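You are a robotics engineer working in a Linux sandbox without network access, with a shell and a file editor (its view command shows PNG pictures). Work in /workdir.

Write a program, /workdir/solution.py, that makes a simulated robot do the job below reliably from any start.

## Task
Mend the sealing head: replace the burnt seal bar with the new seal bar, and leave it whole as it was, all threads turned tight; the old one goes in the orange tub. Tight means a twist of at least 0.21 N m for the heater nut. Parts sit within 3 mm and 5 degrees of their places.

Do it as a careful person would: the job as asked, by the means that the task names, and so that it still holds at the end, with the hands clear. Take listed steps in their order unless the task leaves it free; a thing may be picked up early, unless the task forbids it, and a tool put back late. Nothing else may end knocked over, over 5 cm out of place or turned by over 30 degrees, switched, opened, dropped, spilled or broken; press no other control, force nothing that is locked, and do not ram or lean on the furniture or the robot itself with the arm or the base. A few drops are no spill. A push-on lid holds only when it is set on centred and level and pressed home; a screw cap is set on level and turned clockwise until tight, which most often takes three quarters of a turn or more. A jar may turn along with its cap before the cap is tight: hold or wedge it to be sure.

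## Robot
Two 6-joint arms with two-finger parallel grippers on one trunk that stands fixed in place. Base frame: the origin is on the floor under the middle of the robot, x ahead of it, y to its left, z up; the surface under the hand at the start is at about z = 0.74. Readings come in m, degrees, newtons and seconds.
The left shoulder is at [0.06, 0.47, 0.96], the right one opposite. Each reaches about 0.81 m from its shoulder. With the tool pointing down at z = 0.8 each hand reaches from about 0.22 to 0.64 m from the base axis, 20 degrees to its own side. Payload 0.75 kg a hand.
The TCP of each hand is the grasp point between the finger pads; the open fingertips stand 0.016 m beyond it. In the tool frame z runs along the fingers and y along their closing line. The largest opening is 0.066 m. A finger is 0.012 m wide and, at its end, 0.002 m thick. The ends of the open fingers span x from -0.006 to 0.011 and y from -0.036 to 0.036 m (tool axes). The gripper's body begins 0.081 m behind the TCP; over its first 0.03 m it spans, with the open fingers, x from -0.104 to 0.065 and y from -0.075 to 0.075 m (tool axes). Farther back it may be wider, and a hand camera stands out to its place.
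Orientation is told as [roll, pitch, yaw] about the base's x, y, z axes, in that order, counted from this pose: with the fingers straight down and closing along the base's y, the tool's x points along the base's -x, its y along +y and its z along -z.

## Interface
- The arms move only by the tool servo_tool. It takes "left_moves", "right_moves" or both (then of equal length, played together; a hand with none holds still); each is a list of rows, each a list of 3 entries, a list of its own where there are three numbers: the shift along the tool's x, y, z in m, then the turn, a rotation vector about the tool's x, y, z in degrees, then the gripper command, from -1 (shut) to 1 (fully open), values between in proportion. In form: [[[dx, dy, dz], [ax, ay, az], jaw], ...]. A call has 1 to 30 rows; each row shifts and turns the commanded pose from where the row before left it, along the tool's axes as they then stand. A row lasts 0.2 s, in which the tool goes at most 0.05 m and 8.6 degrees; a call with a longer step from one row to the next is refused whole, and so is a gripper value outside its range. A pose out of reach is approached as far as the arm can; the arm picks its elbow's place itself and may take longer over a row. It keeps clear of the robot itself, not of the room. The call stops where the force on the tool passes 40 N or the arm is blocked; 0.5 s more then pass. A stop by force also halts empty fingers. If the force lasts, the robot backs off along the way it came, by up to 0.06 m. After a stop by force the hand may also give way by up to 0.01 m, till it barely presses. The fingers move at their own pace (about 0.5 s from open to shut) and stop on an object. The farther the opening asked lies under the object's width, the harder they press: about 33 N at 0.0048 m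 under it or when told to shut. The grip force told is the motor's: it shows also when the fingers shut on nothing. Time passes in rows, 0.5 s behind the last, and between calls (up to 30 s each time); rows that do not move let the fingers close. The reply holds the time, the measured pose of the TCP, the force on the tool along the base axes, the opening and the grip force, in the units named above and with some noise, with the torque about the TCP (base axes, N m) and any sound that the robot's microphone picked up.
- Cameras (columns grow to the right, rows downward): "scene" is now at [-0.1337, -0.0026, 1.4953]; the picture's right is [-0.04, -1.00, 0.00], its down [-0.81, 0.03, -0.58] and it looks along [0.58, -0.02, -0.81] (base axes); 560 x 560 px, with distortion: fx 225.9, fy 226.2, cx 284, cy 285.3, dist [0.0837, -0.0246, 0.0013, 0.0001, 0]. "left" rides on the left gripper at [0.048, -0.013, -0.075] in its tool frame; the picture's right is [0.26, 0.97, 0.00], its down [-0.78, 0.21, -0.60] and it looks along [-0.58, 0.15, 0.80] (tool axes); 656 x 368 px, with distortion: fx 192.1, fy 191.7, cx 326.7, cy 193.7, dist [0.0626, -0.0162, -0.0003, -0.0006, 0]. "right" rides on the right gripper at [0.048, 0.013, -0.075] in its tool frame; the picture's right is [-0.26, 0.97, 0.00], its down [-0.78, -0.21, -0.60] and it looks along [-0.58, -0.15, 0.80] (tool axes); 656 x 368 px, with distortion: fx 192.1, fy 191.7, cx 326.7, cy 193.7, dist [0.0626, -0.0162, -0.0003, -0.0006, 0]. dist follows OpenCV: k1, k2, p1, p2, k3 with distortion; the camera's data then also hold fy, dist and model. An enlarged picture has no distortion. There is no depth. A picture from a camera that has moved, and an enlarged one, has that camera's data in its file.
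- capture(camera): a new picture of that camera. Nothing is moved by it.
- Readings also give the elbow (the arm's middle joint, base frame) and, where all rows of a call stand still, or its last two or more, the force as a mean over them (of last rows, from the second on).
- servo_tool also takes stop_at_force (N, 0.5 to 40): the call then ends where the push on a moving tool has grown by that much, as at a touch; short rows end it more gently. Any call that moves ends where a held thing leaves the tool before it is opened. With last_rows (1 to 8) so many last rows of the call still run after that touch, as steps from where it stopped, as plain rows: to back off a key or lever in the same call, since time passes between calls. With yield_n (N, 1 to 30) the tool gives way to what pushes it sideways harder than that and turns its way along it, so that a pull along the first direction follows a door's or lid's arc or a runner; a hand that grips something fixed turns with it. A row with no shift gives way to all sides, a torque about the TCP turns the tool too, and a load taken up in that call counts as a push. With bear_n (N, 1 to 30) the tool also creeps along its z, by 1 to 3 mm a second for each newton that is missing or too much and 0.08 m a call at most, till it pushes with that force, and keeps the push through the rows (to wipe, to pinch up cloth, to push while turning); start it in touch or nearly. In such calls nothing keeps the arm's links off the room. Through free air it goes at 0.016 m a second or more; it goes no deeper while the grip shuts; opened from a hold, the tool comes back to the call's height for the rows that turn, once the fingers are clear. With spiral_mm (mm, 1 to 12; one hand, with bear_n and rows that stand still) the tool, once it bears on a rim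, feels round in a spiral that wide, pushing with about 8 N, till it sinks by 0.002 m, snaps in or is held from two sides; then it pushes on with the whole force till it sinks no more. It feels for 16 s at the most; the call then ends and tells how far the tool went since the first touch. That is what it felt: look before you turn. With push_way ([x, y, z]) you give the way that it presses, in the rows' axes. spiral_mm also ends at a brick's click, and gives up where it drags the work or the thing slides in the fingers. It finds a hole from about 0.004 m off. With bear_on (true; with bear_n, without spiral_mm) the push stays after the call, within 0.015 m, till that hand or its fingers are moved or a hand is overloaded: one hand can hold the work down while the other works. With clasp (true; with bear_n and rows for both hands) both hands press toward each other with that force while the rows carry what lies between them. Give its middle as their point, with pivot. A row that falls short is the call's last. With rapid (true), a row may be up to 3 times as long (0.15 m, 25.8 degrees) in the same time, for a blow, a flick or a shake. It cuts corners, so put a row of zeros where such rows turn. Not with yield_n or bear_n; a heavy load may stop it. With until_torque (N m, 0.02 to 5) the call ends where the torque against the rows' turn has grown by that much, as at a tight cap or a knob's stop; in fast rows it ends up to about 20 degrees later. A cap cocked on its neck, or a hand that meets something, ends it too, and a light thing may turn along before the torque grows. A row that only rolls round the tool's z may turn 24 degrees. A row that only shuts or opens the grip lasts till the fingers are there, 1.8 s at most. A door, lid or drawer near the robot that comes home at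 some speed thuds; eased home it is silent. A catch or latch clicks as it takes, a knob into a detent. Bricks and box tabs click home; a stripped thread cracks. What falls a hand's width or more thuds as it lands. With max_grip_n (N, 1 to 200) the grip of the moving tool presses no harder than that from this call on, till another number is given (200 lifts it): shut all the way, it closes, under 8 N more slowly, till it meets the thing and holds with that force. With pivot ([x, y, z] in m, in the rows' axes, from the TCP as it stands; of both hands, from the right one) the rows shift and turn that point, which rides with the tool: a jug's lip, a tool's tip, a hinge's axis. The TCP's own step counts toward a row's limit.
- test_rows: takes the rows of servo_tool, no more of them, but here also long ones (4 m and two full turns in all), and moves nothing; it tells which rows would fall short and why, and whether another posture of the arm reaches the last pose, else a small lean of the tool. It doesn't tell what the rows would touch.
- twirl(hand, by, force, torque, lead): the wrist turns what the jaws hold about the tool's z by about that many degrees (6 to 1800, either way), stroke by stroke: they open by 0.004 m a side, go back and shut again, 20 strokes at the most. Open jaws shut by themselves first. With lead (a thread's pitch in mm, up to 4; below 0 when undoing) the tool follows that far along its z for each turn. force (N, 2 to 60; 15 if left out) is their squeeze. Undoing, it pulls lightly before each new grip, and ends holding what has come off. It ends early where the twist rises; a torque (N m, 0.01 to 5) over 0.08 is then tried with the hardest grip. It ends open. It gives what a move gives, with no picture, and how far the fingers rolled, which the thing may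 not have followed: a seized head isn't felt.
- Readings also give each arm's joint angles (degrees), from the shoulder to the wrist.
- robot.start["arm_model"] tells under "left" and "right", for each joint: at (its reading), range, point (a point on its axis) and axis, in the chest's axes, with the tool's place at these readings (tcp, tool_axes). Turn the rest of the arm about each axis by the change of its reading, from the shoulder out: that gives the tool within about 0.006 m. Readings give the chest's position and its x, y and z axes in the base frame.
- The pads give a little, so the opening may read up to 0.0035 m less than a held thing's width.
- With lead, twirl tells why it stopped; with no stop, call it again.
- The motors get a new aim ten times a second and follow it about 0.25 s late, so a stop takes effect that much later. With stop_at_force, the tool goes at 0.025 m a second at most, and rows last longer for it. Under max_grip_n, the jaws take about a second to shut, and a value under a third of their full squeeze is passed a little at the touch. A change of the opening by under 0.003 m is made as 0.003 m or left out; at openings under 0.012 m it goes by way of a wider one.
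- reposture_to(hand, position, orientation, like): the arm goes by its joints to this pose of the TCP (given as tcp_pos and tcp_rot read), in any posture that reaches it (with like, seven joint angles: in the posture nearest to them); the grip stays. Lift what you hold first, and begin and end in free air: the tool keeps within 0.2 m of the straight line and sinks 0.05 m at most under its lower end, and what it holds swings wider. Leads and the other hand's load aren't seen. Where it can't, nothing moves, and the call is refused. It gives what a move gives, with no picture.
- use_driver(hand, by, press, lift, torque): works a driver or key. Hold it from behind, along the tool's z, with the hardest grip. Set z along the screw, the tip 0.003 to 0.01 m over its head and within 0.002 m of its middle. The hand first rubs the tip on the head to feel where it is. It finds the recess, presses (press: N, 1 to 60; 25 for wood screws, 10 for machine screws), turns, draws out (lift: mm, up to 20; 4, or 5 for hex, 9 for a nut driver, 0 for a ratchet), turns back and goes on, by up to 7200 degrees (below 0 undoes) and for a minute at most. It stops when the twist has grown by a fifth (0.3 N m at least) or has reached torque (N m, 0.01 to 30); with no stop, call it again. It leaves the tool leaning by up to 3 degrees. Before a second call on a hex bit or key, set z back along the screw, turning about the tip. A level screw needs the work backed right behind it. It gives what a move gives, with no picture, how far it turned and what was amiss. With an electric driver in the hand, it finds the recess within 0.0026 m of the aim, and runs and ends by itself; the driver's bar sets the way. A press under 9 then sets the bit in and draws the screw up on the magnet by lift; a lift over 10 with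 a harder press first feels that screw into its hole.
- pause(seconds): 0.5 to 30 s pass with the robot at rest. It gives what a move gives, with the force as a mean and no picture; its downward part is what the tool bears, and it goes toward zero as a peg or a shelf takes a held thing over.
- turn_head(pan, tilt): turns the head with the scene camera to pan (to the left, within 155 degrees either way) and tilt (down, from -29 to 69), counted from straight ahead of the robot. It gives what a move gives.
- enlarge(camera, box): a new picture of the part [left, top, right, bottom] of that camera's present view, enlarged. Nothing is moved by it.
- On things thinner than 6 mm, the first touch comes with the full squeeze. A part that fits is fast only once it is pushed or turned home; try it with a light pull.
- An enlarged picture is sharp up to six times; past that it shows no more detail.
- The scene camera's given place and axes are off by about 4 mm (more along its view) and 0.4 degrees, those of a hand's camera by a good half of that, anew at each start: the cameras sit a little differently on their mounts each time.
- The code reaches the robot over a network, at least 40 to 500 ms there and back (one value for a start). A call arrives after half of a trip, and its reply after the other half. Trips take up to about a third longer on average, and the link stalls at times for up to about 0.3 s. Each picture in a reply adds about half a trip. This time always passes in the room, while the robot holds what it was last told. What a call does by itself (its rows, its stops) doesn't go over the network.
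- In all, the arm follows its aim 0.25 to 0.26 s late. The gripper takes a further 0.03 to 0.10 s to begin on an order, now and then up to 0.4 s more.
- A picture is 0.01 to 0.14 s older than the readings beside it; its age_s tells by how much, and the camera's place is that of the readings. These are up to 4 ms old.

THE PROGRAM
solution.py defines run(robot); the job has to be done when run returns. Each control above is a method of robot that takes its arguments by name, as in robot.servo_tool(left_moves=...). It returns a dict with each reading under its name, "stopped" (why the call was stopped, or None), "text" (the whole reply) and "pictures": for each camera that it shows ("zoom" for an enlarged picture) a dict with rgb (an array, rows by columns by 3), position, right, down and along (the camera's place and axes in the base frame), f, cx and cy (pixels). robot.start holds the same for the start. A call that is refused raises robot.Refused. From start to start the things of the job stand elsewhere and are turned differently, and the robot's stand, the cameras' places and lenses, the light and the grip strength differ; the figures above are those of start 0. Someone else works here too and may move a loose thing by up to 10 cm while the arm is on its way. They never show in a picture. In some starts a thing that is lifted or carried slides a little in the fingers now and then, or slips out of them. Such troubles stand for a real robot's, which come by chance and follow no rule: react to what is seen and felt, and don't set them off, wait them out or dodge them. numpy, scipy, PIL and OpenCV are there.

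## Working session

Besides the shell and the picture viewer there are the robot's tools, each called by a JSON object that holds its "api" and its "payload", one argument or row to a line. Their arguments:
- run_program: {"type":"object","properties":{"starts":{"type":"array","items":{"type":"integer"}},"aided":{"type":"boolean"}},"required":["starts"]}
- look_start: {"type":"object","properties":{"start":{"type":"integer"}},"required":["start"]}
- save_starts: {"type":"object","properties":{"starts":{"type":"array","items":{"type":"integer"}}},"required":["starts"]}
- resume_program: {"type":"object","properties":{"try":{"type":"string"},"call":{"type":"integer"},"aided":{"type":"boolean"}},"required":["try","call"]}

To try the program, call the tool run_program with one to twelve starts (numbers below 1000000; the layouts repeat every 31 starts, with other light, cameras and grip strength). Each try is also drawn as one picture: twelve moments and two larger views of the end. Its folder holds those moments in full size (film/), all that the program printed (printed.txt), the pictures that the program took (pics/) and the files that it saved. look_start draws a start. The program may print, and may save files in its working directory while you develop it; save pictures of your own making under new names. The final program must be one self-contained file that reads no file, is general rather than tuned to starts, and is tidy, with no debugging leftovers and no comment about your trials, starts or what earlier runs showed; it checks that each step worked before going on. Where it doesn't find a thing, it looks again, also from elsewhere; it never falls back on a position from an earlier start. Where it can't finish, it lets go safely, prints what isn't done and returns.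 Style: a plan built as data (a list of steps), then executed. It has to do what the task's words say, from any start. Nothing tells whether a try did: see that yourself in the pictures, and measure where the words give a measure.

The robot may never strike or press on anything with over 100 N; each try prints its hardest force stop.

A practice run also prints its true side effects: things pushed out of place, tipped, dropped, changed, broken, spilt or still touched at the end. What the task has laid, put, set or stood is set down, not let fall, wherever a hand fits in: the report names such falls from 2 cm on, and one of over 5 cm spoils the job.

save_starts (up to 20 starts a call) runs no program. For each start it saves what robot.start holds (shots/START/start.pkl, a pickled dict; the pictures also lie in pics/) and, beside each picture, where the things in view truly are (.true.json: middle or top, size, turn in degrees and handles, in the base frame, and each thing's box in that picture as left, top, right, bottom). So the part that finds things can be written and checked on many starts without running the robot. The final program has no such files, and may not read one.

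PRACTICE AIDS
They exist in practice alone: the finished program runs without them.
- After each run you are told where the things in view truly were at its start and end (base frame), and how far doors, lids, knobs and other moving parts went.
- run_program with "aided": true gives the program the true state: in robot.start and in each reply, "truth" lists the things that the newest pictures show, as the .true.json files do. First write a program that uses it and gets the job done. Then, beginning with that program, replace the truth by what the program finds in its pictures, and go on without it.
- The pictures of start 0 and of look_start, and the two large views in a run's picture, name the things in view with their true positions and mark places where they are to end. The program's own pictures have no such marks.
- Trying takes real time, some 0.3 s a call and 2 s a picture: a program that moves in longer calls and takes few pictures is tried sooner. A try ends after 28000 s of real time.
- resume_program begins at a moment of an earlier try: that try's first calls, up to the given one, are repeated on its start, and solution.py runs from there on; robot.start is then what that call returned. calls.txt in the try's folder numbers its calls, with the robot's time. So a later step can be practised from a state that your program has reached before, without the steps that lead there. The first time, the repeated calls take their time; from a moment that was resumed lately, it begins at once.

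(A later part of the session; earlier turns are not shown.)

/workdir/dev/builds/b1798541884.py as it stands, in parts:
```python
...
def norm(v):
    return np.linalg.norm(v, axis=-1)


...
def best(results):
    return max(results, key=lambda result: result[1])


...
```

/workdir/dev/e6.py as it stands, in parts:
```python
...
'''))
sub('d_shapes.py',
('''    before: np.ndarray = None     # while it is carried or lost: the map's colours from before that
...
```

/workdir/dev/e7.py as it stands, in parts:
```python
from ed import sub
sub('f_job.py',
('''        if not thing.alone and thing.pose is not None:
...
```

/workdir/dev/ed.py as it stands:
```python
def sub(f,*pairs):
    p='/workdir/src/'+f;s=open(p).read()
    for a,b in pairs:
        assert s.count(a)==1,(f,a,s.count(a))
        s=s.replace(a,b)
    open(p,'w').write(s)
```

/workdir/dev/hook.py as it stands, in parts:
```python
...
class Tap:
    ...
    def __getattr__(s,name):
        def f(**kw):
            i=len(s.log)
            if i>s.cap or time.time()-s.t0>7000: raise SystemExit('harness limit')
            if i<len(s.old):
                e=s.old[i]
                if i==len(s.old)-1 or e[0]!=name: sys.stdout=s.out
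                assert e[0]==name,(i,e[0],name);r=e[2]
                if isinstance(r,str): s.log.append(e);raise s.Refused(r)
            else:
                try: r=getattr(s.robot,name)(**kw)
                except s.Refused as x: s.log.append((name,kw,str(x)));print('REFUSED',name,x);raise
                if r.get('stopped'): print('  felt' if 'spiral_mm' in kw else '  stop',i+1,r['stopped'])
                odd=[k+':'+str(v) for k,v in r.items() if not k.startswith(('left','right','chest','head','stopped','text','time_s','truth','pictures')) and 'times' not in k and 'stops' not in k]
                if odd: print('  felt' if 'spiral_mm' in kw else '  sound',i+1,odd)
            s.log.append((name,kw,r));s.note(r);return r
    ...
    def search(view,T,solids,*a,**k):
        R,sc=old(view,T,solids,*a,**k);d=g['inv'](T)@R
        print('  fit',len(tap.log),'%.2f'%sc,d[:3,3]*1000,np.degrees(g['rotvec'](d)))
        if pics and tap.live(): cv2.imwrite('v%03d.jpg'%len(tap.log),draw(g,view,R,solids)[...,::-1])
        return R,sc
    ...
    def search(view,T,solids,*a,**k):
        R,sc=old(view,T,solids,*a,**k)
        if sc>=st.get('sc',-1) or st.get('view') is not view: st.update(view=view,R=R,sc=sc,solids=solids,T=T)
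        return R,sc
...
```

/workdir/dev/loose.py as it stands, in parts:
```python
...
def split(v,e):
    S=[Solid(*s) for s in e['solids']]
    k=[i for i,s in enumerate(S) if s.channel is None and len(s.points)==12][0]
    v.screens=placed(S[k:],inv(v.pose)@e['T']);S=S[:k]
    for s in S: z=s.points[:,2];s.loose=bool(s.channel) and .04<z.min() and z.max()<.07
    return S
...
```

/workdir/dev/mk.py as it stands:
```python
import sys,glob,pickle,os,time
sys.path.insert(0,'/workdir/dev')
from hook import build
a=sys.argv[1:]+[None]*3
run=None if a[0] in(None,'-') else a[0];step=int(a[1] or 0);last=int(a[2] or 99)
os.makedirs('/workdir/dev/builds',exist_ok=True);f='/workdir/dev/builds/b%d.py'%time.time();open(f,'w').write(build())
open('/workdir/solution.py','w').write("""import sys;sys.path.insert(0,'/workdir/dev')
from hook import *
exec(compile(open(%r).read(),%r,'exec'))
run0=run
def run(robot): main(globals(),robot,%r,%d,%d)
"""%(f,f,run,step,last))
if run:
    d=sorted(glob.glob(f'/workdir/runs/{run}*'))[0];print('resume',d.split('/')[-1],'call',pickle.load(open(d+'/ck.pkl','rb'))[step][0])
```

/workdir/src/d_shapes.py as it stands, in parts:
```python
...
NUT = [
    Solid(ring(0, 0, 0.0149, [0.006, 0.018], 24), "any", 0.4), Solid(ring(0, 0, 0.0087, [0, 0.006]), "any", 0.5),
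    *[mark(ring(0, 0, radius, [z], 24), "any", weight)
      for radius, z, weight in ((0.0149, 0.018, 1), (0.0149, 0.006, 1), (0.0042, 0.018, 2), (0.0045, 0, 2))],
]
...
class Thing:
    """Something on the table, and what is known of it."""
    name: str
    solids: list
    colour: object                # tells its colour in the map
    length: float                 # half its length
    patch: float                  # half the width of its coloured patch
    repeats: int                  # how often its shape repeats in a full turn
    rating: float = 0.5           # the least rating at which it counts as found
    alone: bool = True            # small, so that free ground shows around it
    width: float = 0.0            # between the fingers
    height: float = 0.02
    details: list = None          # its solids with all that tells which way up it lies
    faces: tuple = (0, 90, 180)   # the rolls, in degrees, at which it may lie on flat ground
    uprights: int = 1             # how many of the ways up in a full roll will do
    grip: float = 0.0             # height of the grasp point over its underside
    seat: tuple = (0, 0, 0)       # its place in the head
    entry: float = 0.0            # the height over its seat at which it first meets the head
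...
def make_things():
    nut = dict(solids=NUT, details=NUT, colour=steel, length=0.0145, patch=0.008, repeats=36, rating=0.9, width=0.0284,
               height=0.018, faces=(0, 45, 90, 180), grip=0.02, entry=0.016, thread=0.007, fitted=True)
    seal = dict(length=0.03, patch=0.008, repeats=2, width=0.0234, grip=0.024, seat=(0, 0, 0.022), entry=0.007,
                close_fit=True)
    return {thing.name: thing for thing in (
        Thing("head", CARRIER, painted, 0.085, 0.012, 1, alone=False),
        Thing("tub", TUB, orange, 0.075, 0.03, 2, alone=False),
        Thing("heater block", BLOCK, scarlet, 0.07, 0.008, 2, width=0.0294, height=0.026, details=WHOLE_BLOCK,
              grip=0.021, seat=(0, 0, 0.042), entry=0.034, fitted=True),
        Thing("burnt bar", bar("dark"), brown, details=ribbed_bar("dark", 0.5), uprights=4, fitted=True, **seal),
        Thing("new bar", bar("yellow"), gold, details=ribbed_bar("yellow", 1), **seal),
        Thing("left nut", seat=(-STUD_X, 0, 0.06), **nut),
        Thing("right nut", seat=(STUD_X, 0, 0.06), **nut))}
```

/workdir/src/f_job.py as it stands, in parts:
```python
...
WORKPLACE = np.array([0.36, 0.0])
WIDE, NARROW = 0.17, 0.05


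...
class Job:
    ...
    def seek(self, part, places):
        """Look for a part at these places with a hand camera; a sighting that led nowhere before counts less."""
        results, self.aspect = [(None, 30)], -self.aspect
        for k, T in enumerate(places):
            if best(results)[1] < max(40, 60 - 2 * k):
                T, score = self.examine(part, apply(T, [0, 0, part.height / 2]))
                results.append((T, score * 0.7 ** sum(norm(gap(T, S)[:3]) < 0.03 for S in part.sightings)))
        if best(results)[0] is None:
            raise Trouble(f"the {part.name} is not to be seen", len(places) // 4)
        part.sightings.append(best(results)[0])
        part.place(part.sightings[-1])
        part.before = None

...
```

{"api": "run_program", "payload": {
  "starts": [149,150,2009,2102,2095,2071,2040,2103,2104,2101,2019,2020],
  "aided": true
}}

```text
start 149: the program ran to its end; ended at 142 s after 42 calls; force stops 0; side effects: w seal bar is still touched; picture: runs/061_start149/film.png
truly, at the start (base frame, m): head carrier middle [0.417, -0.08, 0.778], turned -77.0 degrees; new seal bar middle [0.356, 0.185, 0.757], turned -144.0 degrees; heater block middle [0.417, -0.08, 0.795], turned -77.0 degrees; heater nut middle [0.405, -0.027, 0.809], turned -77.0 degrees; heater nut middle [0.43, -0.132, 0.809], turned -77.0 degrees; burnt seal bar middle [0.417, -0.08, 0.772], turned -77.0 degrees; orange tub top [0.465, -0.277, 0.743], turned -80.0 degrees; orange tub middle [0.465, -0.277, 0.757], turned -80.0 degrees; repair kit board middle [0.496, 0.301, 0.744], turned -92.0 degrees
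truly, at the end (base frame, m): head carrier middle [0.417, -0.08, 0.778], turned -77.0 degrees; new seal bar middle [0.355, 0.186, 0.771], turned -142.0 degrees; heater block middle [0.417, -0.08, 0.795], turned -77.0 degrees; heater nut middle [0.405, -0.027, 0.809], turned -77.0 degrees; heater nut middle [0.43, -0.132, 0.809], turned -77.0 degrees; burnt seal bar middle [0.417, -0.08, 0.772], turned -77.0 degrees; orange tub top [0.465, -0.277, 0.743], turned -80.0 degrees; repair kit board middle [0.496, 0.301, 0.744], turned -92.0 degrees; orange tub middle [0.465, -0.277, 0.757], turned -80.0 degrees
  trouble no: support 227 [373. 189. 750.] roll -8 [1:16]
  trouble no: support 32 [356. -87. 772.] roll 124 [1:27]
  trouble no: held [-0.8 -2.  23.8] False [1:42]
calls 42 real 1494

start 150: the program ran to its end; ended at 142 s after 39 calls; force stops 0; side effects: w seal bar is still touched; picture: runs/061_start150/film.png
truly, at the start (base frame, m): head carrier middle [0.375, -0.001, 0.778], turned -115.0 degrees; new seal bar middle [0.504, 0.11, 0.75], turned 114.0 degrees; heater block middle [0.375, -0.001, 0.795], turned -115.0 degrees; heater nut middle [0.398, 0.048, 0.809], turned -115.0 degrees; heater nut middle [0.352, -0.05, 0.809], turned -115.0 degrees; burnt seal bar middle [0.375, -0.001, 0.772], turned -115.0 degrees; orange tub top [0.34, -0.251, 0.743], turned -64.0 degrees; orange tub middle [0.34, -0.251, 0.757], turned -64.0 degrees; repair kit board middle [0.387, 0.338, 0.744], turned -91.0 degrees
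truly, at the end (base frame, m): head carrier middle [0.375, -0.001, 0.778], turned -115.0 degrees; new seal bar middle [0.5, 0.112, 0.769], turned 114.0 degrees; heater block middle [0.375, -0.001, 0.795], turned -115.0 degrees; heater nut middle [0.398, 0.048, 0.809], turned -115.0 degrees; heater nut middle [0.352, -0.05, 0.809], turned -115.0 degrees; burnt seal bar middle [0.375, -0.001, 0.772], turned -115.0 degrees; orange tub top [0.34, -0.251, 0.743], turned -64.0 degrees; leaflet middle [0.682, 0.034, 0.873], turned -82.0 degrees; repair kit board middle [0.387, 0.338, 0.744], turned -91.0 degrees; orange tub middle [0.34, -0.251, 0.757], turned -64.0 degrees
  trouble no: support 258 [504. 111. 740.] roll 2 [1:16]
  trouble no: support 29 [328.  28. 769.] roll -88 [1:26]
  trouble no: held [-0.1 -1.5 21.9] True [1:39]
calls 39 real 1541

start 2009: the program ran to its end; ended at 2020 s after 414 calls; force stops 1, the hardest at 55 N; side effects: none; picture: runs/061_start2009/film.png
truly, at the start (base frame, m): head carrier middle [0.417, -0.08, 0.778], turned -77.0 degrees; new seal bar middle [0.356, 0.185, 0.757], turned -144.0 degrees; heater block middle [0.417, -0.08, 0.795], turned -77.0 degrees; heater nut middle [0.405, -0.027, 0.809], turned -77.0 degrees; heater nut middle [0.43, -0.132, 0.809], turned -77.0 degrees; burnt seal bar middle [0.417, -0.08, 0.772], turned -77.0 degrees; orange tub top [0.465, -0.277, 0.743], turned -80.0 degrees; orange tub middle [0.465, -0.277, 0.757], turned -80.0 degrees; repair kit board middle [0.496, 0.301, 0.744], turned -92.0 degrees
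truly, at the end (base frame, m): head carrier middle [0.417, -0.08, 0.778], turned -77.0 degrees; new seal bar middle [0.356, 0.185, 0.757], turned -144.0 degrees; heater block middle [0.417, -0.08, 0.795], turned -77.0 degrees; heater nut middle [0.405, -0.027, 0.809], turned -77.0 degrees; heater nut middle [0.43, -0.132, 0.809], turned -77.0 degrees; burnt seal bar middle [0.417, -0.08, 0.772], turned -77.0 degrees; orange tub top [0.465, -0.277, 0.743], turned -80.0 degrees; orange tub middle [0.465, -0.277, 0.757], turned -80.0 degrees; repair kit board middle [0.496, 0.301, 0.744], turned -92.0 degrees
  trouble no: support 218 [361. 186. 748.] roll -8 [1:16]
  trouble no: support 42 [398. -71. 783.] roll 129 [1:27]
  trouble: the new bar is not where it was [1:30]
  trouble no: support 226 [355. 191. 745.] roll -5 [1:49]
  trouble no: support 29 [356. -86. 776.] roll 135 [1:59]
  trouble: the new bar is not where it was [1:63]
  trouble no: support 229 [353. 198. 744.] roll -6 [1:82]
  trouble no: support 49 [377. -88. 767.] roll 87 [1:92]
  trouble: the new bar is not where it was [1:96]
  trouble no: support 226 [355. 191. 745.] roll -6 [1:115]
  trouble no: support 32 [385. -74. 783.] roll 138 [1:126]
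  trouble: the new bar is not where it was [1:130]
  trouble no: support 223 [353. 198. 744.] roll -6 [1:183]
  trouble no: support 32 [386. -77. 787.] roll 128 [1:194]
  trouble: the new bar is not where it was [1:197]
  trouble no: support 220 [355. 190. 745.] roll -5 [1:233]
  trouble no: support 28 [390. -74. 787.] roll 144 [1:244]
  trouble: the new bar is not where it was [1:248]
  trouble no: support 46 [376. -79. 771.] roll 88 [1:315]
  trouble no: support 64 [ 378. -100.  769.] roll 87 [1:324]
  stop 340 stopped in row 1 (right hand): the force on the tool passed its limit at 55 N (the readings are from after the stop); the commanded pose is [1:339]
  trouble: the new bar is not between the fingers [1:341]
  trouble no: support 243 [355. 191. 745.] roll -6 [1:393]
  trouble no: support 42 [388. -78. 781.] roll 139 [1:404]
  trouble: the new bar is not where it was [1:408]
  stop harness harness limit [1:414]
calls 414 real 7004

start 2102: the program ran to its end; ended at 1816 s after 381 calls; force stops 0; side effects: none; picture: runs/061_start2102/film.png
truly, at the start (base frame, m): head carrier middle [0.417, -0.08, 0.778], turned -77.0 degrees; new seal bar middle [0.356, 0.185, 0.757], turned -144.0 degrees; heater block middle [0.417, -0.08, 0.795], turned -77.0 degrees; heater nut middle [0.405, -0.027, 0.809], turned -77.0 degrees; heater nut middle [0.43, -0.132, 0.809], turned -77.0 degrees; burnt seal bar middle [0.417, -0.08, 0.772], turned -77.0 degrees; orange tub top [0.465, -0.277, 0.743], turned -80.0 degrees; orange tub middle [0.465, -0.277, 0.757], turned -80.0 degrees; repair kit board middle [0.496, 0.301, 0.744], turned -92.0 degrees
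truly, at the end (base frame, m): head carrier middle [0.417, -0.08, 0.778], turned -77.0 degrees; new seal bar middle [0.356, 0.185, 0.757], turned -144.0 degrees; heater block middle [0.417, -0.08, 0.795], turned -77.0 degrees; heater nut middle [0.405, -0.027, 0.809], turned -77.0 degrees; heater nut middle [0.43, -0.132, 0.809], turned -77.0 degrees; burnt seal bar middle [0.417, -0.08, 0.772], turned -77.0 degrees; orange tub top [0.465, -0.277, 0.743], turned -80.0 degrees; orange tub middle [0.465, -0.277, 0.757], turned -80.0 degrees; repair kit board middle [0.496, 0.301, 0.744], turned -92.0 degrees; leaflet middle [0.781, -0.006, 0.873], turned -83.0 degrees
  trouble no: support 223 [363. 186. 746.] roll -6 [1:16]
  trouble no: support 46 [374. -80. 771.] roll 88 [1:27]
  trouble: the new bar is not where it was [1:31]
  trouble no: support 240 [356. 191. 744.] roll -5 [1:50]
  trouble no: support 0 [376. -63. 731.] roll -0 [1:60]
  trouble: the new bar is not where it was [1:64]
  trouble no: support 235 [371. 191. 751.] roll -7 [1:83]
  trouble no: support 10 [387. -72. 775.] roll 130 [1:93]
  trouble: the new bar is not where it was [1:96]
  trouble no: support 231 [357. 191. 746.] roll -6 [1:115]
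  trouble no: support 0 [373. -62. 732.] roll -0 [1:125]
  trouble: the new bar is not where it was [1:129]
  trouble no: support 240 [370. 193. 749.] roll -8 [1:148]
  trouble no: support 42 [354. -99. 778.] roll 126 [1:159]
  trouble: the new bar is not where it was [1:163]
  trouble no: support 234 [359. 200. 746.] roll -8 [1:189]
  trouble no: support 31 [358. -92. 762.] roll 47 [1:199]
  trouble: the new bar is not where it was [1:203]
  trouble no: support 27 [ 392. -104.  781.] roll 139 [1:288]
  trouble no: support 40 [354. -92. 780.] roll 123 [1:297]
  trouble: the new bar is not where it was [1:299]
  stop harness harness limit [1:381]
calls 381 real 7003

start 2095: the program ran to its end; ended at 150 s after 38 calls; force stops 0; side effects: w seal bar is still touched; picture: runs/061_start2095/film.png
truly, at the start (base frame, m): head carrier middle [0.433, -0.076, 0.778], turned -122.0 degrees; new seal bar middle [0.308, 0.221, 0.758], turned -110.0 degrees; heater block middle [0.433, -0.076, 0.795], turned -122.0 degrees; heater nut middle [0.462, -0.03, 0.809], turned -122.0 degrees; heater nut middle [0.404, -0.122, 0.809], turned -122.0 degrees; burnt seal bar middle [0.433, -0.076, 0.772], turned -122.0 degrees; orange tub top [0.42, -0.324, 0.743], turned -62.0 degrees; orange tub middle [0.42, -0.324, 0.757], turned -62.0 degrees; repair kit board middle [0.43, 0.281, 0.744], turned -98.0 degrees; leaflet middle [0.742, -0.055, 0.873], turned -75.0 degrees
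truly, at the end (base frame, m): head carrier middle [0.433, -0.076, 0.778], turned -122.0 degrees; new seal bar middle [0.308, 0.221, 0.768], turned -110.0 degrees; heater block middle [0.433, -0.076, 0.795], turned -122.0 degrees; heater nut middle [0.462, -0.03, 0.809], turned -122.0 degrees; heater nut middle [0.404, -0.122, 0.809], turned -122.0 degrees; burnt seal bar middle [0.433, -0.076, 0.772], turned -122.0 degrees; orange tub top [0.42, -0.324, 0.743], turned -62.0 degrees; repair kit board middle [0.43, 0.281, 0.744], turned -98.0 degrees; orange tub middle [0.42, -0.324, 0.757], turned -62.0 degrees; air filter middle [0.71, 0.36, 0.747], turned 96.0 degrees
truly, parts that move: heat sealer arm turns from 0 (shut) to 22 (open) degrees: -0 at the start, -0 to -0 on the way, -0 at the end
  trouble no: support 279 [306. 217. 751.] roll 2 [1:16]
  trouble no: support 0 [436. -23. 728.] roll 0 [1:28]
  trouble no: held [-0.6 -1.3 22.9] True [1:38]
calls 38 real 1529

start 2071: the program ran to its end; ended at 1910 s after 388 calls; force stops 0; side effects: none; picture: runs/061_start2071/film.png
truly, at the start (base frame, m): head carrier middle [0.417, -0.08, 0.778], turned -77.0 degrees; new seal bar middle [0.356, 0.185, 0.757], turned -144.0 degrees; heater block middle [0.417, -0.08, 0.795], turned -77.0 degrees; heater nut middle [0.405, -0.027, 0.809], turned -77.0 degrees; heater nut middle [0.43, -0.132, 0.809], turned -77.0 degrees; burnt seal bar middle [0.417, -0.08, 0.772], turned -77.0 degrees; orange tub top [0.465, -0.277, 0.743], turned -80.0 degrees; orange tub middle [0.465, -0.277, 0.757], turned -80.0 degrees; repair kit board middle [0.496, 0.301, 0.744], turned -92.0 degrees
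truly, at the end (base frame, m): head carrier middle [0.417, -0.08, 0.778], turned -77.0 degrees; new seal bar middle [0.356, 0.185, 0.757], turned -144.0 degrees; heater block middle [0.417, -0.08, 0.795], turned -77.0 degrees; heater nut middle [0.405, -0.027, 0.809], turned -77.0 degrees; heater nut middle [0.43, -0.132, 0.809], turned -77.0 degrees; burnt seal bar middle [0.417, -0.08, 0.772], turned -77.0 degrees; orange tub top [0.465, -0.277, 0.743], turned -80.0 degrees; orange tub middle [0.465, -0.277, 0.757], turned -80.0 degrees; repair kit board middle [0.496, 0.301, 0.744], turned -92.0 degrees; leaflet middle [0.781, -0.006, 0.873], turned -83.0 degrees
  trouble no: support 237 [372. 190. 751.] roll -6 [1:16]
  trouble no: support 44 [355. -88. 771.] roll 123 [1:26]
  trouble: the new bar is not where it was [1:29]
  trouble no: support 224 [357. 189. 744.] roll -6 [1:48]
  trouble no: support 14 [357. -79. 784.] roll 131 [1:59]
  trouble: the new bar is not where it was [1:63]
  trouble no: support 235 [353. 196. 743.] roll -6 [1:82]
  trouble no: support 52 [374. -75. 769.] roll 87 [1:92]
  trouble: the new bar is not where it was [1:96]
  trouble no: support 218 [357. 198. 745.] roll -7 [1:115]
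  trouble no: support 0 [377. -54. 735.] roll 1 [1:125]
  trouble: the new bar is not where it was [1:129]
  trouble no: support 206 [371. 194. 750.] roll -7 [1:148]
  trouble no: support 44 [356. -88. 771.] roll 124 [1:159]
  trouble: the new bar is not where it was [1:162]
  trouble no: support 229 [357. 189. 745.] roll -6 [1:209]
  trouble no: support 0 [382. -58. 733.] roll 0 [1:219]
  trouble: the new bar is not where it was [1:223]
  trouble no: support 225 [371. 193. 750.] roll -7 [1:314]
  trouble no: support 66 [379. -91. 768.] roll 88 [1:325]
  trouble: the new bar is not where it was [1:328]
  stop harness harness limit [1:388]
calls 388 real 7004

start 2040: the program ran to its end; ended at 136 s after 37 calls; force stops 0; side effects: w seal bar is still touched; picture: runs/061_start2040/film.png
truly, at the start (base frame, m): head carrier middle [0.417, -0.08, 0.778], turned -77.0 degrees; new seal bar middle [0.356, 0.185, 0.757], turned -144.0 degrees; heater block middle [0.417, -0.08, 0.795], turned -77.0 degrees; heater nut middle [0.405, -0.027, 0.809], turned -77.0 degrees; heater nut middle [0.43, -0.132, 0.809], turned -77.0 degrees; burnt seal bar middle [0.417, -0.08, 0.772], turned -77.0 degrees; orange tub top [0.465, -0.277, 0.743], turned -80.0 degrees; orange tub middle [0.465, -0.277, 0.757], turned -80.0 degrees; repair kit board middle [0.496, 0.301, 0.744], turned -92.0 degrees
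truly, at the end (base frame, m): head carrier middle [0.417, -0.08, 0.778], turned -77.0 degrees; new seal bar middle [0.355, 0.184, 0.773], turned -143.0 degrees; heater block middle [0.417, -0.08, 0.795], turned -77.0 degrees; heater nut middle [0.405, -0.027, 0.809], turned -77.0 degrees; heater nut middle [0.43, -0.132, 0.809], turned -77.0 degrees; burnt seal bar middle [0.417, -0.08, 0.772], turned -77.0 degrees; orange tub top [0.465, -0.277, 0.743], turned -80.0 degrees; repair kit board middle [0.496, 0.301, 0.744], turned -92.0 degrees; orange tub middle [0.465, -0.277, 0.757], turned -80.0 degrees
  trouble no: support 231 [356. 197. 745.] roll -7 [1:16]
  trouble no: support 39 [358. -84. 770.] roll 126 [1:26]
  trouble no: held [-0.8 -1.3 23.2] False [1:37]
calls 37 real 1501

start 2103: the program ran to its end; ended at 141 s after 37 calls; force stops 0; side effects: w seal bar is still touched; picture: runs/061_start2103/film.png
truly, at the start (base frame, m): head carrier middle [0.375, -0.001, 0.778], turned -115.0 degrees; new seal bar middle [0.504, 0.11, 0.75], turned 114.0 degrees; heater block middle [0.375, -0.001, 0.795], turned -115.0 degrees; heater nut middle [0.398, 0.048, 0.809], turned -115.0 degrees; heater nut middle [0.352, -0.05, 0.809], turned -115.0 degrees; burnt seal bar middle [0.375, -0.001, 0.772], turned -115.0 degrees; orange tub top [0.34, -0.251, 0.743], turned -64.0 degrees; orange tub middle [0.34, -0.251, 0.757], turned -64.0 degrees; repair kit board middle [0.387, 0.338, 0.744], turned -91.0 degrees; leaflet middle [0.682, 0.034, 0.873], turned -82.0 degrees
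truly, at the end (base frame, m): head carrier middle [0.375, -0.001, 0.778], turned -115.0 degrees; new seal bar middle [0.502, 0.112, 0.772], turned 114.0 degrees; heater block middle [0.375, -0.001, 0.795], turned -115.0 degrees; heater nut middle [0.398, 0.048, 0.809], turned -115.0 degrees; heater nut middle [0.352, -0.05, 0.809], turned -115.0 degrees; burnt seal bar middle [0.375, -0.001, 0.772], turned -115.0 degrees; orange tub top [0.34, -0.251, 0.743], turned -64.0 degrees; leaflet middle [0.682, 0.034, 0.873], turned -82.0 degrees; repair kit board middle [0.387, 0.338, 0.744], turned -91.0 degrees; orange tub middle [0.34, -0.251, 0.757], turned -64.0 degrees
  trouble no: support 196 [505. 111. 741.] roll 1 [1:16]
  trouble no: support 7 [348.  27. 788.] roll 137 [1:26]
  trouble no: held [ 1.1 -0.7 22.4] True [1:37]
calls 37 real 1547

start 2104: the program ran to its end; ended at 146 s after 36 calls; force stops 0; side effects: w seal bar is still touched; picture: runs/061_start2104/film.png
truly, at the start (base frame, m): head carrier middle [0.452, 0.064, 0.778], turned -71.0 degrees; new seal bar middle [0.622, 0.103, 0.75], turned -148.0 degrees; heater block middle [0.452, 0.064, 0.795], turned -71.0 degrees; heater nut middle [0.435, 0.116, 0.809], turned -71.0 degrees; heater nut middle [0.47, 0.013, 0.809], turned -71.0 degrees; burnt seal bar middle [0.452, 0.064, 0.772], turned -71.0 degrees; orange tub top [0.513, -0.223, 0.743], turned -106.0 degrees; orange tub middle [0.513, -0.223, 0.757], turned -106.0 degrees; repair kit board middle [0.495, 0.4, 0.744], turned -90.0 degrees
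truly, at the end (base frame, m): head carrier middle [0.452, 0.064, 0.778], turned -71.0 degrees; new seal bar middle [0.615, 0.103, 0.77], turned -148.0 degrees; heater block middle [0.452, 0.064, 0.795], turned -71.0 degrees; heater nut middle [0.435, 0.116, 0.809], turned -71.0 degrees; heater nut middle [0.47, 0.013, 0.809], turned -71.0 degrees; burnt seal bar middle [0.452, 0.064, 0.772], turned -71.0 degrees; orange tub top [0.513, -0.223, 0.743], turned -106.0 degrees; leaflet middle [0.825, 0.091, 0.873], turned -81.0 degrees; repair kit board middle [0.495, 0.4, 0.744], turned -90.0 degrees; orange tub middle [0.513, -0.223, 0.757], turned -106.0 degrees; air filter middle [0.81, 0.46, 0.747], turned 96.0 degrees
  trouble no: support 156 [621.  96. 753.] roll -4 [1:16]
  trouble no: support 38 [428.  69. 776.] roll 131 [1:26]
  trouble no: held [ 8.  -1.1 20.4] False [1:36]
calls 36 real 1528

start 2101: the program ran to its end; ended at 141 s after 35 calls; force stops 0; side effects: w seal bar is still touched; picture: runs/061_start2101/film.png
truly, at the start (base frame, m): head carrier middle [0.362, -0.058, 0.778], turned -116.0 degrees; new seal bar middle [0.425, 0.205, 0.758], turned 20.0 degrees; heater block middle [0.362, -0.058, 0.795], turned -116.0 degrees; heater nut middle [0.386, -0.01, 0.809], turned -116.0 degrees; heater nut middle [0.338, -0.107, 0.809], turned -116.0 degrees; burnt seal bar middle [0.362, -0.058, 0.772], turned -116.0 degrees; orange tub top [0.36, -0.296, 0.743], turned -83.0 degrees; orange tub middle [0.36, -0.296, 0.757], turned -83.0 degrees; repair kit board middle [0.386, 0.275, 0.744], turned -101.0 degrees; leaflet middle [0.691, 0.004, 0.873], turned -92.0 degrees
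truly, at the end (base frame, m): head carrier middle [0.362, -0.058, 0.778], turned -116.0 degrees; new seal bar middle [0.425, 0.204, 0.771], turned 20.0 degrees; heater block middle [0.362, -0.058, 0.795], turned -116.0 degrees; heater nut middle [0.386, -0.01, 0.809], turned -116.0 degrees; heater nut middle [0.338, -0.107, 0.809], turned -116.0 degrees; burnt seal bar middle [0.362, -0.058, 0.772], turned -116.0 degrees; orange tub top [0.36, -0.296, 0.743], turned -83.0 degrees; repair kit board middle [0.386, 0.275, 0.744], turned -101.0 degrees; orange tub middle [0.36, -0.296, 0.757], turned -83.0 degrees; air filter middle [0.66, 0.36, 0.747], turned 96.0 degrees; leaflet middle [0.691, 0.004, 0.873], turned -92.0 degrees
  trouble no: support 251 [430. 205. 748.] roll -0 [1:16]
  trouble no: support 10 [348. -30. 775.] roll 85 [1:26]
  trouble no: held [-0.9 -0.8 22. ] True [1:35]
calls 35 real 1539

start 2019: the program ran to its end; ended at 148 s after 39 calls; force stops 0; side effects: w seal bar is still touched; picture: runs/061_start2019/film.png
truly, at the start (base frame, m): head carrier middle [0.375, 0.039, 0.778], turned -114.0 degrees; new seal bar middle [0.289, 0.31, 0.758], turned 39.0 degrees; heater block middle [0.375, 0.039, 0.795], turned -114.0 degrees; heater nut middle [0.396, 0.088, 0.809], turned -114.0 degrees; heater nut middle [0.353, -0.011, 0.809], turned -114.0 degrees; burnt seal bar middle [0.375, 0.039, 0.772], turned -114.0 degrees; orange tub top [0.395, -0.239, 0.743], turned -87.0 degrees; repair kit board middle [0.411, 0.384, 0.744], turned -87.0 degrees; orange tub middle [0.395, -0.239, 0.757], turned -87.0 degrees; leaflet middle [0.68, 0.047, 0.873], turned -95.0 degrees
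truly, at the end (base frame, m): head carrier middle [0.375, 0.039, 0.778], turned -114.0 degrees; new seal bar middle [0.29, 0.309, 0.768], turned 40.0 degrees; heater block middle [0.375, 0.039, 0.795], turned -114.0 degrees; heater nut middle [0.396, 0.088, 0.809], turned -114.0 degrees; heater nut middle [0.353, -0.011, 0.809], turned -114.0 degrees; burnt seal bar middle [0.375, 0.039, 0.772], turned -114.0 degrees; orange tub top [0.395, -0.239, 0.743], turned -87.0 degrees; repair kit board middle [0.411, 0.384, 0.744], turned -87.0 degrees; orange tub middle [0.395, -0.239, 0.757], turned -87.0 degrees; air filter middle [0.71, 0.46, 0.747], turned 96.0 degrees
  trouble no: support 266 [308. 310. 754.] roll -0 [1:16]
  trouble no: support 7 [337.  55. 789.] roll 136 [1:26]
  trouble no: held [-1.1 -1.4 23.3] True [1:39]
calls 39 real 1550

start 2020: the program ran to its end; ended at 153 s after 41 calls; force stops 0; side effects: w seal bar is still touched; picture: runs/061_start2020/film.png
truly, at the start (base frame, m): head carrier middle [0.333, -0.092, 0.778], turned -105.0 degrees; new seal bar middle [0.455, 0.197, 0.758], turned -35.0 degrees; heater block middle [0.333, -0.092, 0.795], turned -105.0 degrees; heater nut middle [0.347, -0.04, 0.809], turned -105.0 degrees; heater nut middle [0.319, -0.144, 0.809], turned -105.0 degrees; burnt seal bar middle [0.333, -0.092, 0.772], turned -105.0 degrees; orange tub top [0.341, -0.306, 0.743], turned -101.0 degrees; orange tub middle [0.341, -0.306, 0.757], turned -101.0 degrees; repair kit board middle [0.371, 0.329, 0.744], turned -86.0 degrees
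truly, at the end (base frame, m): head carrier middle [0.333, -0.092, 0.778], turned -105.0 degrees; new seal bar middle [0.455, 0.198, 0.772], turned -35.0 degrees; heater block middle [0.333, -0.092, 0.795], turned -105.0 degrees; heater nut middle [0.347, -0.04, 0.809], turned -105.0 degrees; heater nut middle [0.319, -0.144, 0.809], turned -105.0 degrees; burnt seal bar middle [0.333, -0.092, 0.772], turned -105.0 degrees; orange tub top [0.341, -0.306, 0.743], turned -101.0 degrees; repair kit board middle [0.371, 0.329, 0.744], turned -86.0 degrees; orange tub middle [0.341, -0.306, 0.757], turned -101.0 degrees; leaflet middle [0.686, 0.056, 0.873], turned -90.0 degrees
  trouble no: support 253 [458. 202. 750.] roll -1 [1:16]
  trouble no: support 0 [312. -55. 730.] roll -0 [1:28]
  trouble no: held [ 0.6 -2.1 21.9] True [1:41]
calls 41 real 1524
```

```bash
cd /workdir; sed -i 's/time.time()-s.t0>7000/time.time()-s.t0>3600/' dev/hook.py; grep -h "locate new\|see new\|trouble: " runs/061_start2009/trace.txt | cut -c1-140 | head -14; echo; cat runs/0[2-5]*/trace.txt | grep -a " examine " > /tmp/ex.txt; python3 - <<'E'
import re,ast,collections,numpy as np
R=collections.defaultdict(lambda:([],[]))
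for l in open('/tmp/ex.txt'):
    m=re.search(r'examine (.*?) \[.*support (-?\d+) at \[(.*?)\].*true (.*)',l)
    if not m: continue
    p=np.array(m[3].split(),float);T=ast.literal_eval(m[4]);ok=any(np.linalg.norm(p-t[0])<28 for t in T)
    R[m[1].replace('left ','').replace('right ','')][0 if ok else 1].append(int(m[2]))
for k,(a,b) in R.items(): print(k,len(a),'true',sorted(a)[:14],np.median(a),'|',len(b),'false',sorted(b)[-12:])
E
```

```text
  9 locate new bar [(0.54, [343, 184]), (0.43, [343, 184]), (0.33, [357, 281])] [343. 184. 740.]
  27 locate new bar [(0.54, [343, 184]), (0.43, [343, 184]), (0.33, [357, 281])] [343. 184. 740.]
  30 see new bar 0.30 [16.2 -2.7  0.2] [ -0.5  -0.2 -12.8]
  trouble: the new bar is not where it was
  42 locate new bar [(0.55, [343, 184]), (0.42, [343, 184])] [353. 189. 745.]
  59 locate new bar [(0.55, [343, 184]), (0.45, [341, 186]), (0.32, [360, 314])] [343. 184. 740.]
  63 see new bar 0.30 [16.2  0.8 -1.2] [ 0.   0.6 -2.1]
  trouble: the new bar is not where it was
  75 locate new bar [(0.54, [338, 186]), (0.41, [338, 187])] [352. 197. 744.]
  92 locate new bar [(0.54, [338, 186]), (0.42, [340, 188]), (0.33, [357, 281])] [338. 186. 740.]
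  96 see new bar 0.24 [15.4 -6.6 -0.6] [-0.1  0.2 -8.2]
  trouble: the new bar is not where it was
  108 locate new bar [(0.55, [341, 186]), (0.43, [338, 187])] [353. 189. 745.]
  126 locate new bar [(0.55, [341, 186]), (0.44, [343, 184]), (0.36, [357, 281])] [341. 186. 740.]

nut 19 true [7, 25, 97, 102, 165, 170, 175, 178, 195, 203, 215, 226, 230, 233] 203.0 | 40 false [17, 18, 18, 19, 20, 20, 21, 25, 26, 42, 180, 226]
burnt bar 4 true [123, 152, 155, 200] 153.5 | 0 false []
new bar 11 true [155, 192, 208, 220, 227, 229, 244, 244, 256, 278, 288] 229.0 | 0 false []
heater block 12 true [167, 169, 171, 181, 192, 194, 197, 197, 197, 198, 200, 210] 195.5 | 1 false [172]
```

```bash
cd /workdir/dev; cat > e9.py <<'E'
from ed import sub
sub('d_shapes.py',
('''    rating: float = 0.5           # the least rating at which it counts as found
''','''    rating: float = 0.9           # the least rating at which it counts as found in the map
'''),
('''    nut = dict(solids=NUT, details=NUT, colour=steel, length=0.0145, patch=0.008, repeats=36, rating=0.9, width=0.0284,
''','''    nut = dict(solids=NUT, details=NUT, colour=steel, length=0.0145, patch=0.008, repeats=36, width=0.0284,
'''),
('''0.012, 1, alone=False)''','''0.012, 1, rating=0.5, alone=False)'''),
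('''0.03, 2, alone=False)''','''0.03, 2, rating=0.5, alone=False)'''))
sub('f_job.py',
('''[(None, 30)], -self.aspect
        for k, T in enumerate(places):
            if best(results)[1] < max(40, 60 - 2 * k):
''','''[(None, FAINT)], -self.aspect
        for T in places:
            if best(results)[1] < PLAIN:
'''),
('''WIDE, NARROW = 0.17, 0.05
''','''WIDE, NARROW = 0.17, 0.05      # how far round its expected place a thing is sought, as an angle at the camera
FAINT, PLAIN = 45, 80          # the support at which a sighting is worth a try, and at which a search ends
'''))
E
python3 e9.py; sed -n '/def locate/,/def examine/p' ../src/f_job.py; cd ..; python3 dev/mk.py
```

```text
    def locate(self, thing):
        """Find a thing in the map. What a hand has measured stays, unless the thing has moved."""
        others, lost = self.others(thing), thing.before is not None
        if thing.fallen() and not lost:
            return
        patches = self.chart.patches(thing, self.covered(others))
        if lost:
            patches = np.maximum(patches / 4, self.chart.changes(thing, self.covered(o for o in others if o.alone)))
        elif thing.pose is not None:
            patches *= norm(self.chart.points - thing.pose[:3, 3]) < 0.15 + thing.length
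        found = self.chart.find(thing, self.solids(thing), patches)
        if thing.alone:
            found = [(T, rating) for T, rating in found if not any(o.alone and o.lies_at(T) for o in others)]
        elif thing.pose is not None:
            found.append(self.chart.refine(thing.pose, self.solids(thing)))
        found = sorted(((thing.pose, rating + 0.15) if thing.lies_at(T) else (T, rating) for T, rating in found),
                       key=lambda result: -result[1])
        T = best([(thing.pose, thing.rating)] + found)[0]
        if thing.alone and (T is None or lost):
            self.seek(thing, [T for T, _ in found if self.nearest_arm(T).distance(T) < 0.7][:4] + self.blind_spots())
        elif T is None:
            raise Trouble(f"the {thing.name} is not to be seen", 2)
        elif T is not thing.pose:
            thing.place(T)

    def blind_spots(self):
        """Where the map may fail to show a part: on or behind the head, and behind the robot's deck."""
        return ([self.head.pose @ pose((x, y, 0)) for x in (-0.05, 0.05) for y in (-0.04, 0.04)]
                + [level(0.205, y, TABLE) for y in sorted(np.linspace(-0.32, 0.32, 9), key=abs)])

    def seek(self, part, places):
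        """Look for a part at these places with a hand camera; a sighting that led nowhere before counts less."""
        results, self.aspect = [(None, FAINT)], -self.aspect
        for T in places:
            if best(results)[1] < PLAIN:
                T, score = self.examine(part, apply(T, [0, 0, part.height / 2]))
                results.append((T, score * 0.7 ** sum(norm(gap(T, S)[:3]) < 0.03 for S in part.sightings)))
        if best(results)[0] is None:
            raise Trouble(f"the {part.name} is not to be seen", len(places) // 4)
        part.sightings.append(best(results)[0])
        part.place(part.sightings[-1])
        part.before = None

    def examine(self, part, place):
```

```bash
cd /workdir/dev; python3 -c "
from ed import sub
sub('f_job.py',('patches / 4','patches / 3'))"; cd ..; python3 dev/mk.py
```

```text
(no output)
```

{"api": "run_program", "payload": {
  "starts": [149,150,2009,2102,2095,2104,2101,2103],
  "aided": true
}}

```text
start 149: the program ran to its end; ended at 1144 s after 732 calls; force stops 0; side effects: none; picture: runs/062_start149/film.png
truly, at the start (base frame, m): head carrier middle [0.417, -0.08, 0.778], turned -77.0 degrees; new seal bar middle [0.356, 0.185, 0.757], turned -144.0 degrees; heater block middle [0.417, -0.08, 0.795], turned -77.0 degrees; heater nut middle [0.405, -0.027, 0.809], turned -77.0 degrees; heater nut middle [0.43, -0.132, 0.809], turned -77.0 degrees; burnt seal bar middle [0.417, -0.08, 0.772], turned -77.0 degrees; orange tub top [0.465, -0.277, 0.743], turned -80.0 degrees; orange tub middle [0.465, -0.277, 0.757], turned -80.0 degrees; repair kit board middle [0.496, 0.301, 0.744], turned -92.0 degrees
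truly, at the end (base frame, m): head carrier middle [0.412, -0.073, 0.778], turned -76.0 degrees; new seal bar middle [0.412, -0.073, 0.772], turned 104.0 degrees; heater block middle [0.412, -0.073, 0.795], turned -76.0 degrees; heater nut middle [0.399, -0.021, 0.809], turned -173.0 degrees; heater nut middle [0.425, -0.126, 0.809], turned -48.0 degrees; burnt seal bar middle [0.466, -0.277, 0.754], turned -80.0 degrees; orange tub top [0.465, -0.277, 0.743], turned -80.0 degrees; orange tub middle [0.465, -0.277, 0.757], turned -80.0 degrees; repair kit board middle [0.497, 0.301, 0.744], turned -92.0 degrees
The sealing head is mended. [21:732]
calls 732 real 1697

start 150: the program ran to its end; ended at 1086 s after 720 calls; force stops 0; side effects: none; picture: runs/062_start150/film.png
truly, at the start (base frame, m): head carrier middle [0.375, -0.001, 0.778], turned -115.0 degrees; new seal bar middle [0.504, 0.11, 0.75], turned 114.0 degrees; heater block middle [0.375, -0.001, 0.795], turned -115.0 degrees; heater nut middle [0.398, 0.048, 0.809], turned -115.0 degrees; heater nut middle [0.352, -0.05, 0.809], turned -115.0 degrees; burnt seal bar middle [0.375, -0.001, 0.772], turned -115.0 degrees; orange tub top [0.34, -0.251, 0.743], turned -64.0 degrees; orange tub middle [0.34, -0.251, 0.757], turned -64.0 degrees; repair kit board middle [0.387, 0.338, 0.744], turned -91.0 degrees
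truly, at the end (base frame, m): head carrier middle [0.378, 0.004, 0.778], turned -114.0 degrees; new seal bar middle [0.378, 0.004, 0.772], turned 66.0 degrees; heater block middle [0.378, 0.003, 0.795], turned -114.0 degrees; heater nut middle [0.4, 0.053, 0.809], turned -151.0 degrees; heater nut middle [0.357, -0.046, 0.809], turned -62.0 degrees; burnt seal bar middle [0.34, -0.248, 0.754], turned -63.0 degrees; orange tub top [0.34, -0.251, 0.743], turned -64.0 degrees; repair kit board middle [0.387, 0.338, 0.744], turned -91.0 degrees; orange tub middle [0.34, -0.251, 0.757], turned -64.0 degrees; air filter middle [0.66, 0.41, 0.747], turned 96.0 degrees
The sealing head is mended. [21:720]
calls 720 real 1571

start 2009: the program ran to its end; ended at 1252 s after 739 calls; force stops 0; side effects: none; picture: runs/062_start2009/film.png
truly, at the start (base frame, m): head carrier middle [0.417, -0.08, 0.778], turned -77.0 degrees; new seal bar middle [0.356, 0.185, 0.757], turned -144.0 degrees; heater block middle [0.417, -0.08, 0.795], turned -77.0 degrees; heater nut middle [0.405, -0.027, 0.809], turned -77.0 degrees; heater nut middle [0.43, -0.132, 0.809], turned -77.0 degrees; burnt seal bar middle [0.417, -0.08, 0.772], turned -77.0 degrees; orange tub top [0.465, -0.277, 0.743], turned -80.0 degrees; orange tub middle [0.465, -0.277, 0.757], turned -80.0 degrees; repair kit board middle [0.496, 0.301, 0.744], turned -92.0 degrees
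truly, at the end (base frame, m): head carrier middle [0.411, -0.076, 0.778], turned -78.0 degrees; new seal bar middle [0.411, -0.075, 0.772], turned 102.0 degrees; heater block middle [0.412, -0.076, 0.795], turned -78.0 degrees; heater nut middle [0.4, -0.023, 0.809], turned -141.0 degrees; heater nut middle [0.423, -0.128, 0.809], turned -67.0 degrees; burnt seal bar middle [0.464, -0.276, 0.754], turned -80.0 degrees; orange tub top [0.465, -0.277, 0.743], turned -80.0 degrees; orange tub middle [0.465, -0.277, 0.757], turned -80.0 degrees; repair kit board middle [0.497, 0.301, 0.744], turned -92.0 degrees
The sealing head is mended. [21:739]
calls 739 real 1799

start 2102: the program ran to its end; ended at 1142 s after 738 calls; force stops 0; side effects: none; picture: runs/062_start2102/film.png
truly, at the start (base frame, m): head carrier middle [0.417, -0.08, 0.778], turned -77.0 degrees; new seal bar middle [0.356, 0.185, 0.757], turned -144.0 degrees; heater block middle [0.417, -0.08, 0.795], turned -77.0 degrees; heater nut middle [0.405, -0.027, 0.809], turned -77.0 degrees; heater nut middle [0.43, -0.132, 0.809], turned -77.0 degrees; burnt seal bar middle [0.417, -0.08, 0.772], turned -77.0 degrees; orange tub top [0.465, -0.277, 0.743], turned -80.0 degrees; orange tub middle [0.465, -0.277, 0.757], turned -80.0 degrees; repair kit board middle [0.496, 0.301, 0.744], turned -92.0 degrees
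truly, at the end (base frame, m): head carrier middle [0.413, -0.073, 0.778], turned -77.0 degrees; new seal bar middle [0.412, -0.073, 0.772], turned 103.0 degrees; heater block middle [0.413, -0.073, 0.795], turned -76.0 degrees; heater nut middle [0.401, -0.02, 0.809], turned -121.0 degrees; heater nut middle [0.425, -0.125, 0.809], turned -67.0 degrees; burnt seal bar middle [0.47, -0.277, 0.754], turned -80.0 degrees; orange tub top [0.465, -0.277, 0.743], turned -80.0 degrees; orange tub middle [0.465, -0.277, 0.757], turned -80.0 degrees; repair kit board middle [0.496, 0.301, 0.744], turned -92.0 degrees
The sealing head is mended. [21:738]
calls 738 real 1703

start 2095: the program ran to its end; ended at 1291 s after 815 calls; force stops 0; side effects: none; picture: runs/062_start2095/film.png
truly, at the start (base frame, m): head carrier middle [0.433, -0.076, 0.778], turned -122.0 degrees; new seal bar middle [0.308, 0.221, 0.758], turned -110.0 degrees; heater block middle [0.433, -0.076, 0.795], turned -122.0 degrees; heater nut middle [0.462, -0.03, 0.809], turned -122.0 degrees; heater nut middle [0.404, -0.122, 0.809], turned -122.0 degrees; burnt seal bar middle [0.433, -0.076, 0.772], turned -122.0 degrees; orange tub top [0.42, -0.324, 0.743], turned -62.0 degrees; orange tub middle [0.42, -0.324, 0.757], turned -62.0 degrees; repair kit board middle [0.43, 0.281, 0.744], turned -98.0 degrees; leaflet middle [0.742, -0.055, 0.873], turned -75.0 degrees
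truly, at the end (base frame, m): head carrier middle [0.438, -0.078, 0.778], turned -121.0 degrees; new seal bar middle [0.438, -0.078, 0.772], turned -121.0 degrees; heater block middle [0.438, -0.078, 0.795], turned -122.0 degrees; heater nut middle [0.465, -0.032, 0.809], turned -172.0 degrees; heater nut middle [0.41, -0.125, 0.809], turned 130.0 degrees; burnt seal bar middle [0.42, -0.324, 0.754], turned 118.0 degrees; orange tub top [0.42, -0.324, 0.743], turned -62.0 degrees; orange tub middle [0.42, -0.324, 0.757], turned -62.0 degrees; repair kit board middle [0.43, 0.281, 0.744], turned -98.0 degrees; heat sealer arm middle [0.375, 0.864, 0.947], turned to -0.0 degrees (shut 0.0, open 22.0)
truly, parts that move: heat sealer arm turns from 0 (shut) to 22 (open) degrees: -0 at the start, -0 to -0 on the way, -0 at the end
The sealing head is mended. [21:815]
calls 815 real 1851

start 2104: the program ran to its end; ended at 1304 s after 784 calls; force stops 0; side effects: none; picture: runs/062_start2104/film.png
truly, at the start (base frame, m): head carrier middle [0.452, 0.064, 0.778], turned -71.0 degrees; new seal bar middle [0.622, 0.103, 0.75], turned -148.0 degrees; heater block middle [0.452, 0.064, 0.795], turned -71.0 degrees; heater nut middle [0.435, 0.116, 0.809], turned -71.0 degrees; heater nut middle [0.47, 0.013, 0.809], turned -71.0 degrees; burnt seal bar middle [0.452, 0.064, 0.772], turned -71.0 degrees; orange tub top [0.513, -0.223, 0.743], turned -106.0 degrees; orange tub middle [0.513, -0.223, 0.757], turned -106.0 degrees; repair kit board middle [0.495, 0.4, 0.744], turned -90.0 degrees
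truly, at the end (base frame, m): head carrier middle [0.458, 0.07, 0.778], turned -71.0 degrees; new seal bar middle [0.459, 0.07, 0.772], turned 109.0 degrees; heater block middle [0.458, 0.069, 0.795], turned -71.0 degrees; heater nut middle [0.441, 0.121, 0.809], turned -124.0 degrees; heater nut middle [0.476, 0.019, 0.809], turned 72.0 degrees; burnt seal bar middle [0.513, -0.22, 0.754], turned -105.0 degrees; orange tub top [0.513, -0.223, 0.743], turned -106.0 degrees; repair kit board middle [0.495, 0.4, 0.744], turned -90.0 degrees; orange tub middle [0.513, -0.223, 0.757], turned -106.0 degrees
The sealing head is mended. [21:784]
calls 784 real 1805

start 2101: the program ran to its end; ended at 1264 s after 773 calls; force stops 1, the hardest at 40 N; side effects: none; picture: runs/062_start2101/film.png
truly, at the start (base frame, m): head carrier middle [0.362, -0.058, 0.778], turned -116.0 degrees; new seal bar middle [0.425, 0.205, 0.758], turned 20.0 degrees; heater block middle [0.362, -0.058, 0.795], turned -116.0 degrees; heater nut middle [0.386, -0.01, 0.809], turned -116.0 degrees; heater nut middle [0.338, -0.107, 0.809], turned -116.0 degrees; burnt seal bar middle [0.362, -0.058, 0.772], turned -116.0 degrees; orange tub top [0.36, -0.296, 0.743], turned -83.0 degrees; orange tub middle [0.36, -0.296, 0.757], turned -83.0 degrees; repair kit board middle [0.386, 0.275, 0.744], turned -101.0 degrees; leaflet middle [0.691, 0.004, 0.873], turned -92.0 degrees
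truly, at the end (base frame, m): head carrier middle [0.36, -0.056, 0.778], turned -115.0 degrees; new seal bar middle [0.361, -0.055, 0.772], turned -116.0 degrees; heater block middle [0.36, -0.055, 0.795], turned 64.0 degrees; heater nut middle [0.384, -0.007, 0.809], turned -145.0 degrees; heater nut middle [0.337, -0.104, 0.809], turned -76.0 degrees; burnt seal bar middle [0.361, -0.3, 0.754], turned -83.0 degrees; orange tub top [0.36, -0.296, 0.743], turned -83.0 degrees; orange tub middle [0.36, -0.296, 0.757], turned -83.0 degrees; repair kit board middle [0.386, 0.275, 0.744], turned -101.0 degrees; air filter middle [0.66, 0.36, 0.747], turned 96.0 degrees
  trouble: the heater block is not between the fingers [10:340]
  stop 342 stopped in row 4 (right hand): the held thing left the tool; the commanded pose is now the measured one [10:341]
  trouble: the right arm was stopped on its way [10:342]
  stop 369 stopped in row 1 (right hand): the force on the tool passed its limit at 40 N (the readings are from after the stop); the commanded pose is [10:368]
The sealing head is mended. [21:773]
calls 773 real 2145

start 2103: the program ran to its end; ended at 1488 s after 487 calls; force stops 0; side effects: none; picture: runs/062_start2103/film.png
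truly, at the start (base frame, m): head carrier middle [0.375, -0.001, 0.778], turned -115.0 degrees; new seal bar middle [0.504, 0.11, 0.75], turned 114.0 degrees; heater block middle [0.375, -0.001, 0.795], turned -115.0 degrees; heater nut middle [0.398, 0.048, 0.809], turned -115.0 degrees; heater nut middle [0.352, -0.05, 0.809], turned -115.0 degrees; burnt seal bar middle [0.375, -0.001, 0.772], turned -115.0 degrees; orange tub top [0.34, -0.251, 0.743], turned -64.0 degrees; orange tub middle [0.34, -0.251, 0.757], turned -64.0 degrees; repair kit board middle [0.387, 0.338, 0.744], turned -91.0 degrees; leaflet middle [0.682, 0.034, 0.873], turned -82.0 degrees
truly, at the end (base frame, m): head carrier middle [0.351, 0.001, 0.778], turned -115.0 degrees; new seal bar middle [0.451, 0.147, 0.75], turned 113.0 degrees; heater block middle [0.365, -0.453, 0.753], turned -179.0 degrees; heater nut middle [0.361, 0.273, 0.757], turned -10.0 degrees; heater nut middle [0.457, -0.191, 0.749], turned -44.0 degrees; burnt seal bar middle [0.341, -0.251, 0.754], turned -64.0 degrees; orange tub top [0.34, -0.251, 0.743], turned -64.0 degrees; repair kit board middle [0.387, 0.338, 0.744], turned -91.0 degrees; orange tub middle [0.34, -0.251, 0.757], turned -64.0 degrees; leaflet middle [0.699, 0.027, 0.873], turned -86.0 degrees
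  trouble: the new bar is not where it was [9:286]
  trouble: the new bar is not to be seen [9:440]
  stop harness harness limit [9:487]
calls 487 real 3601
```

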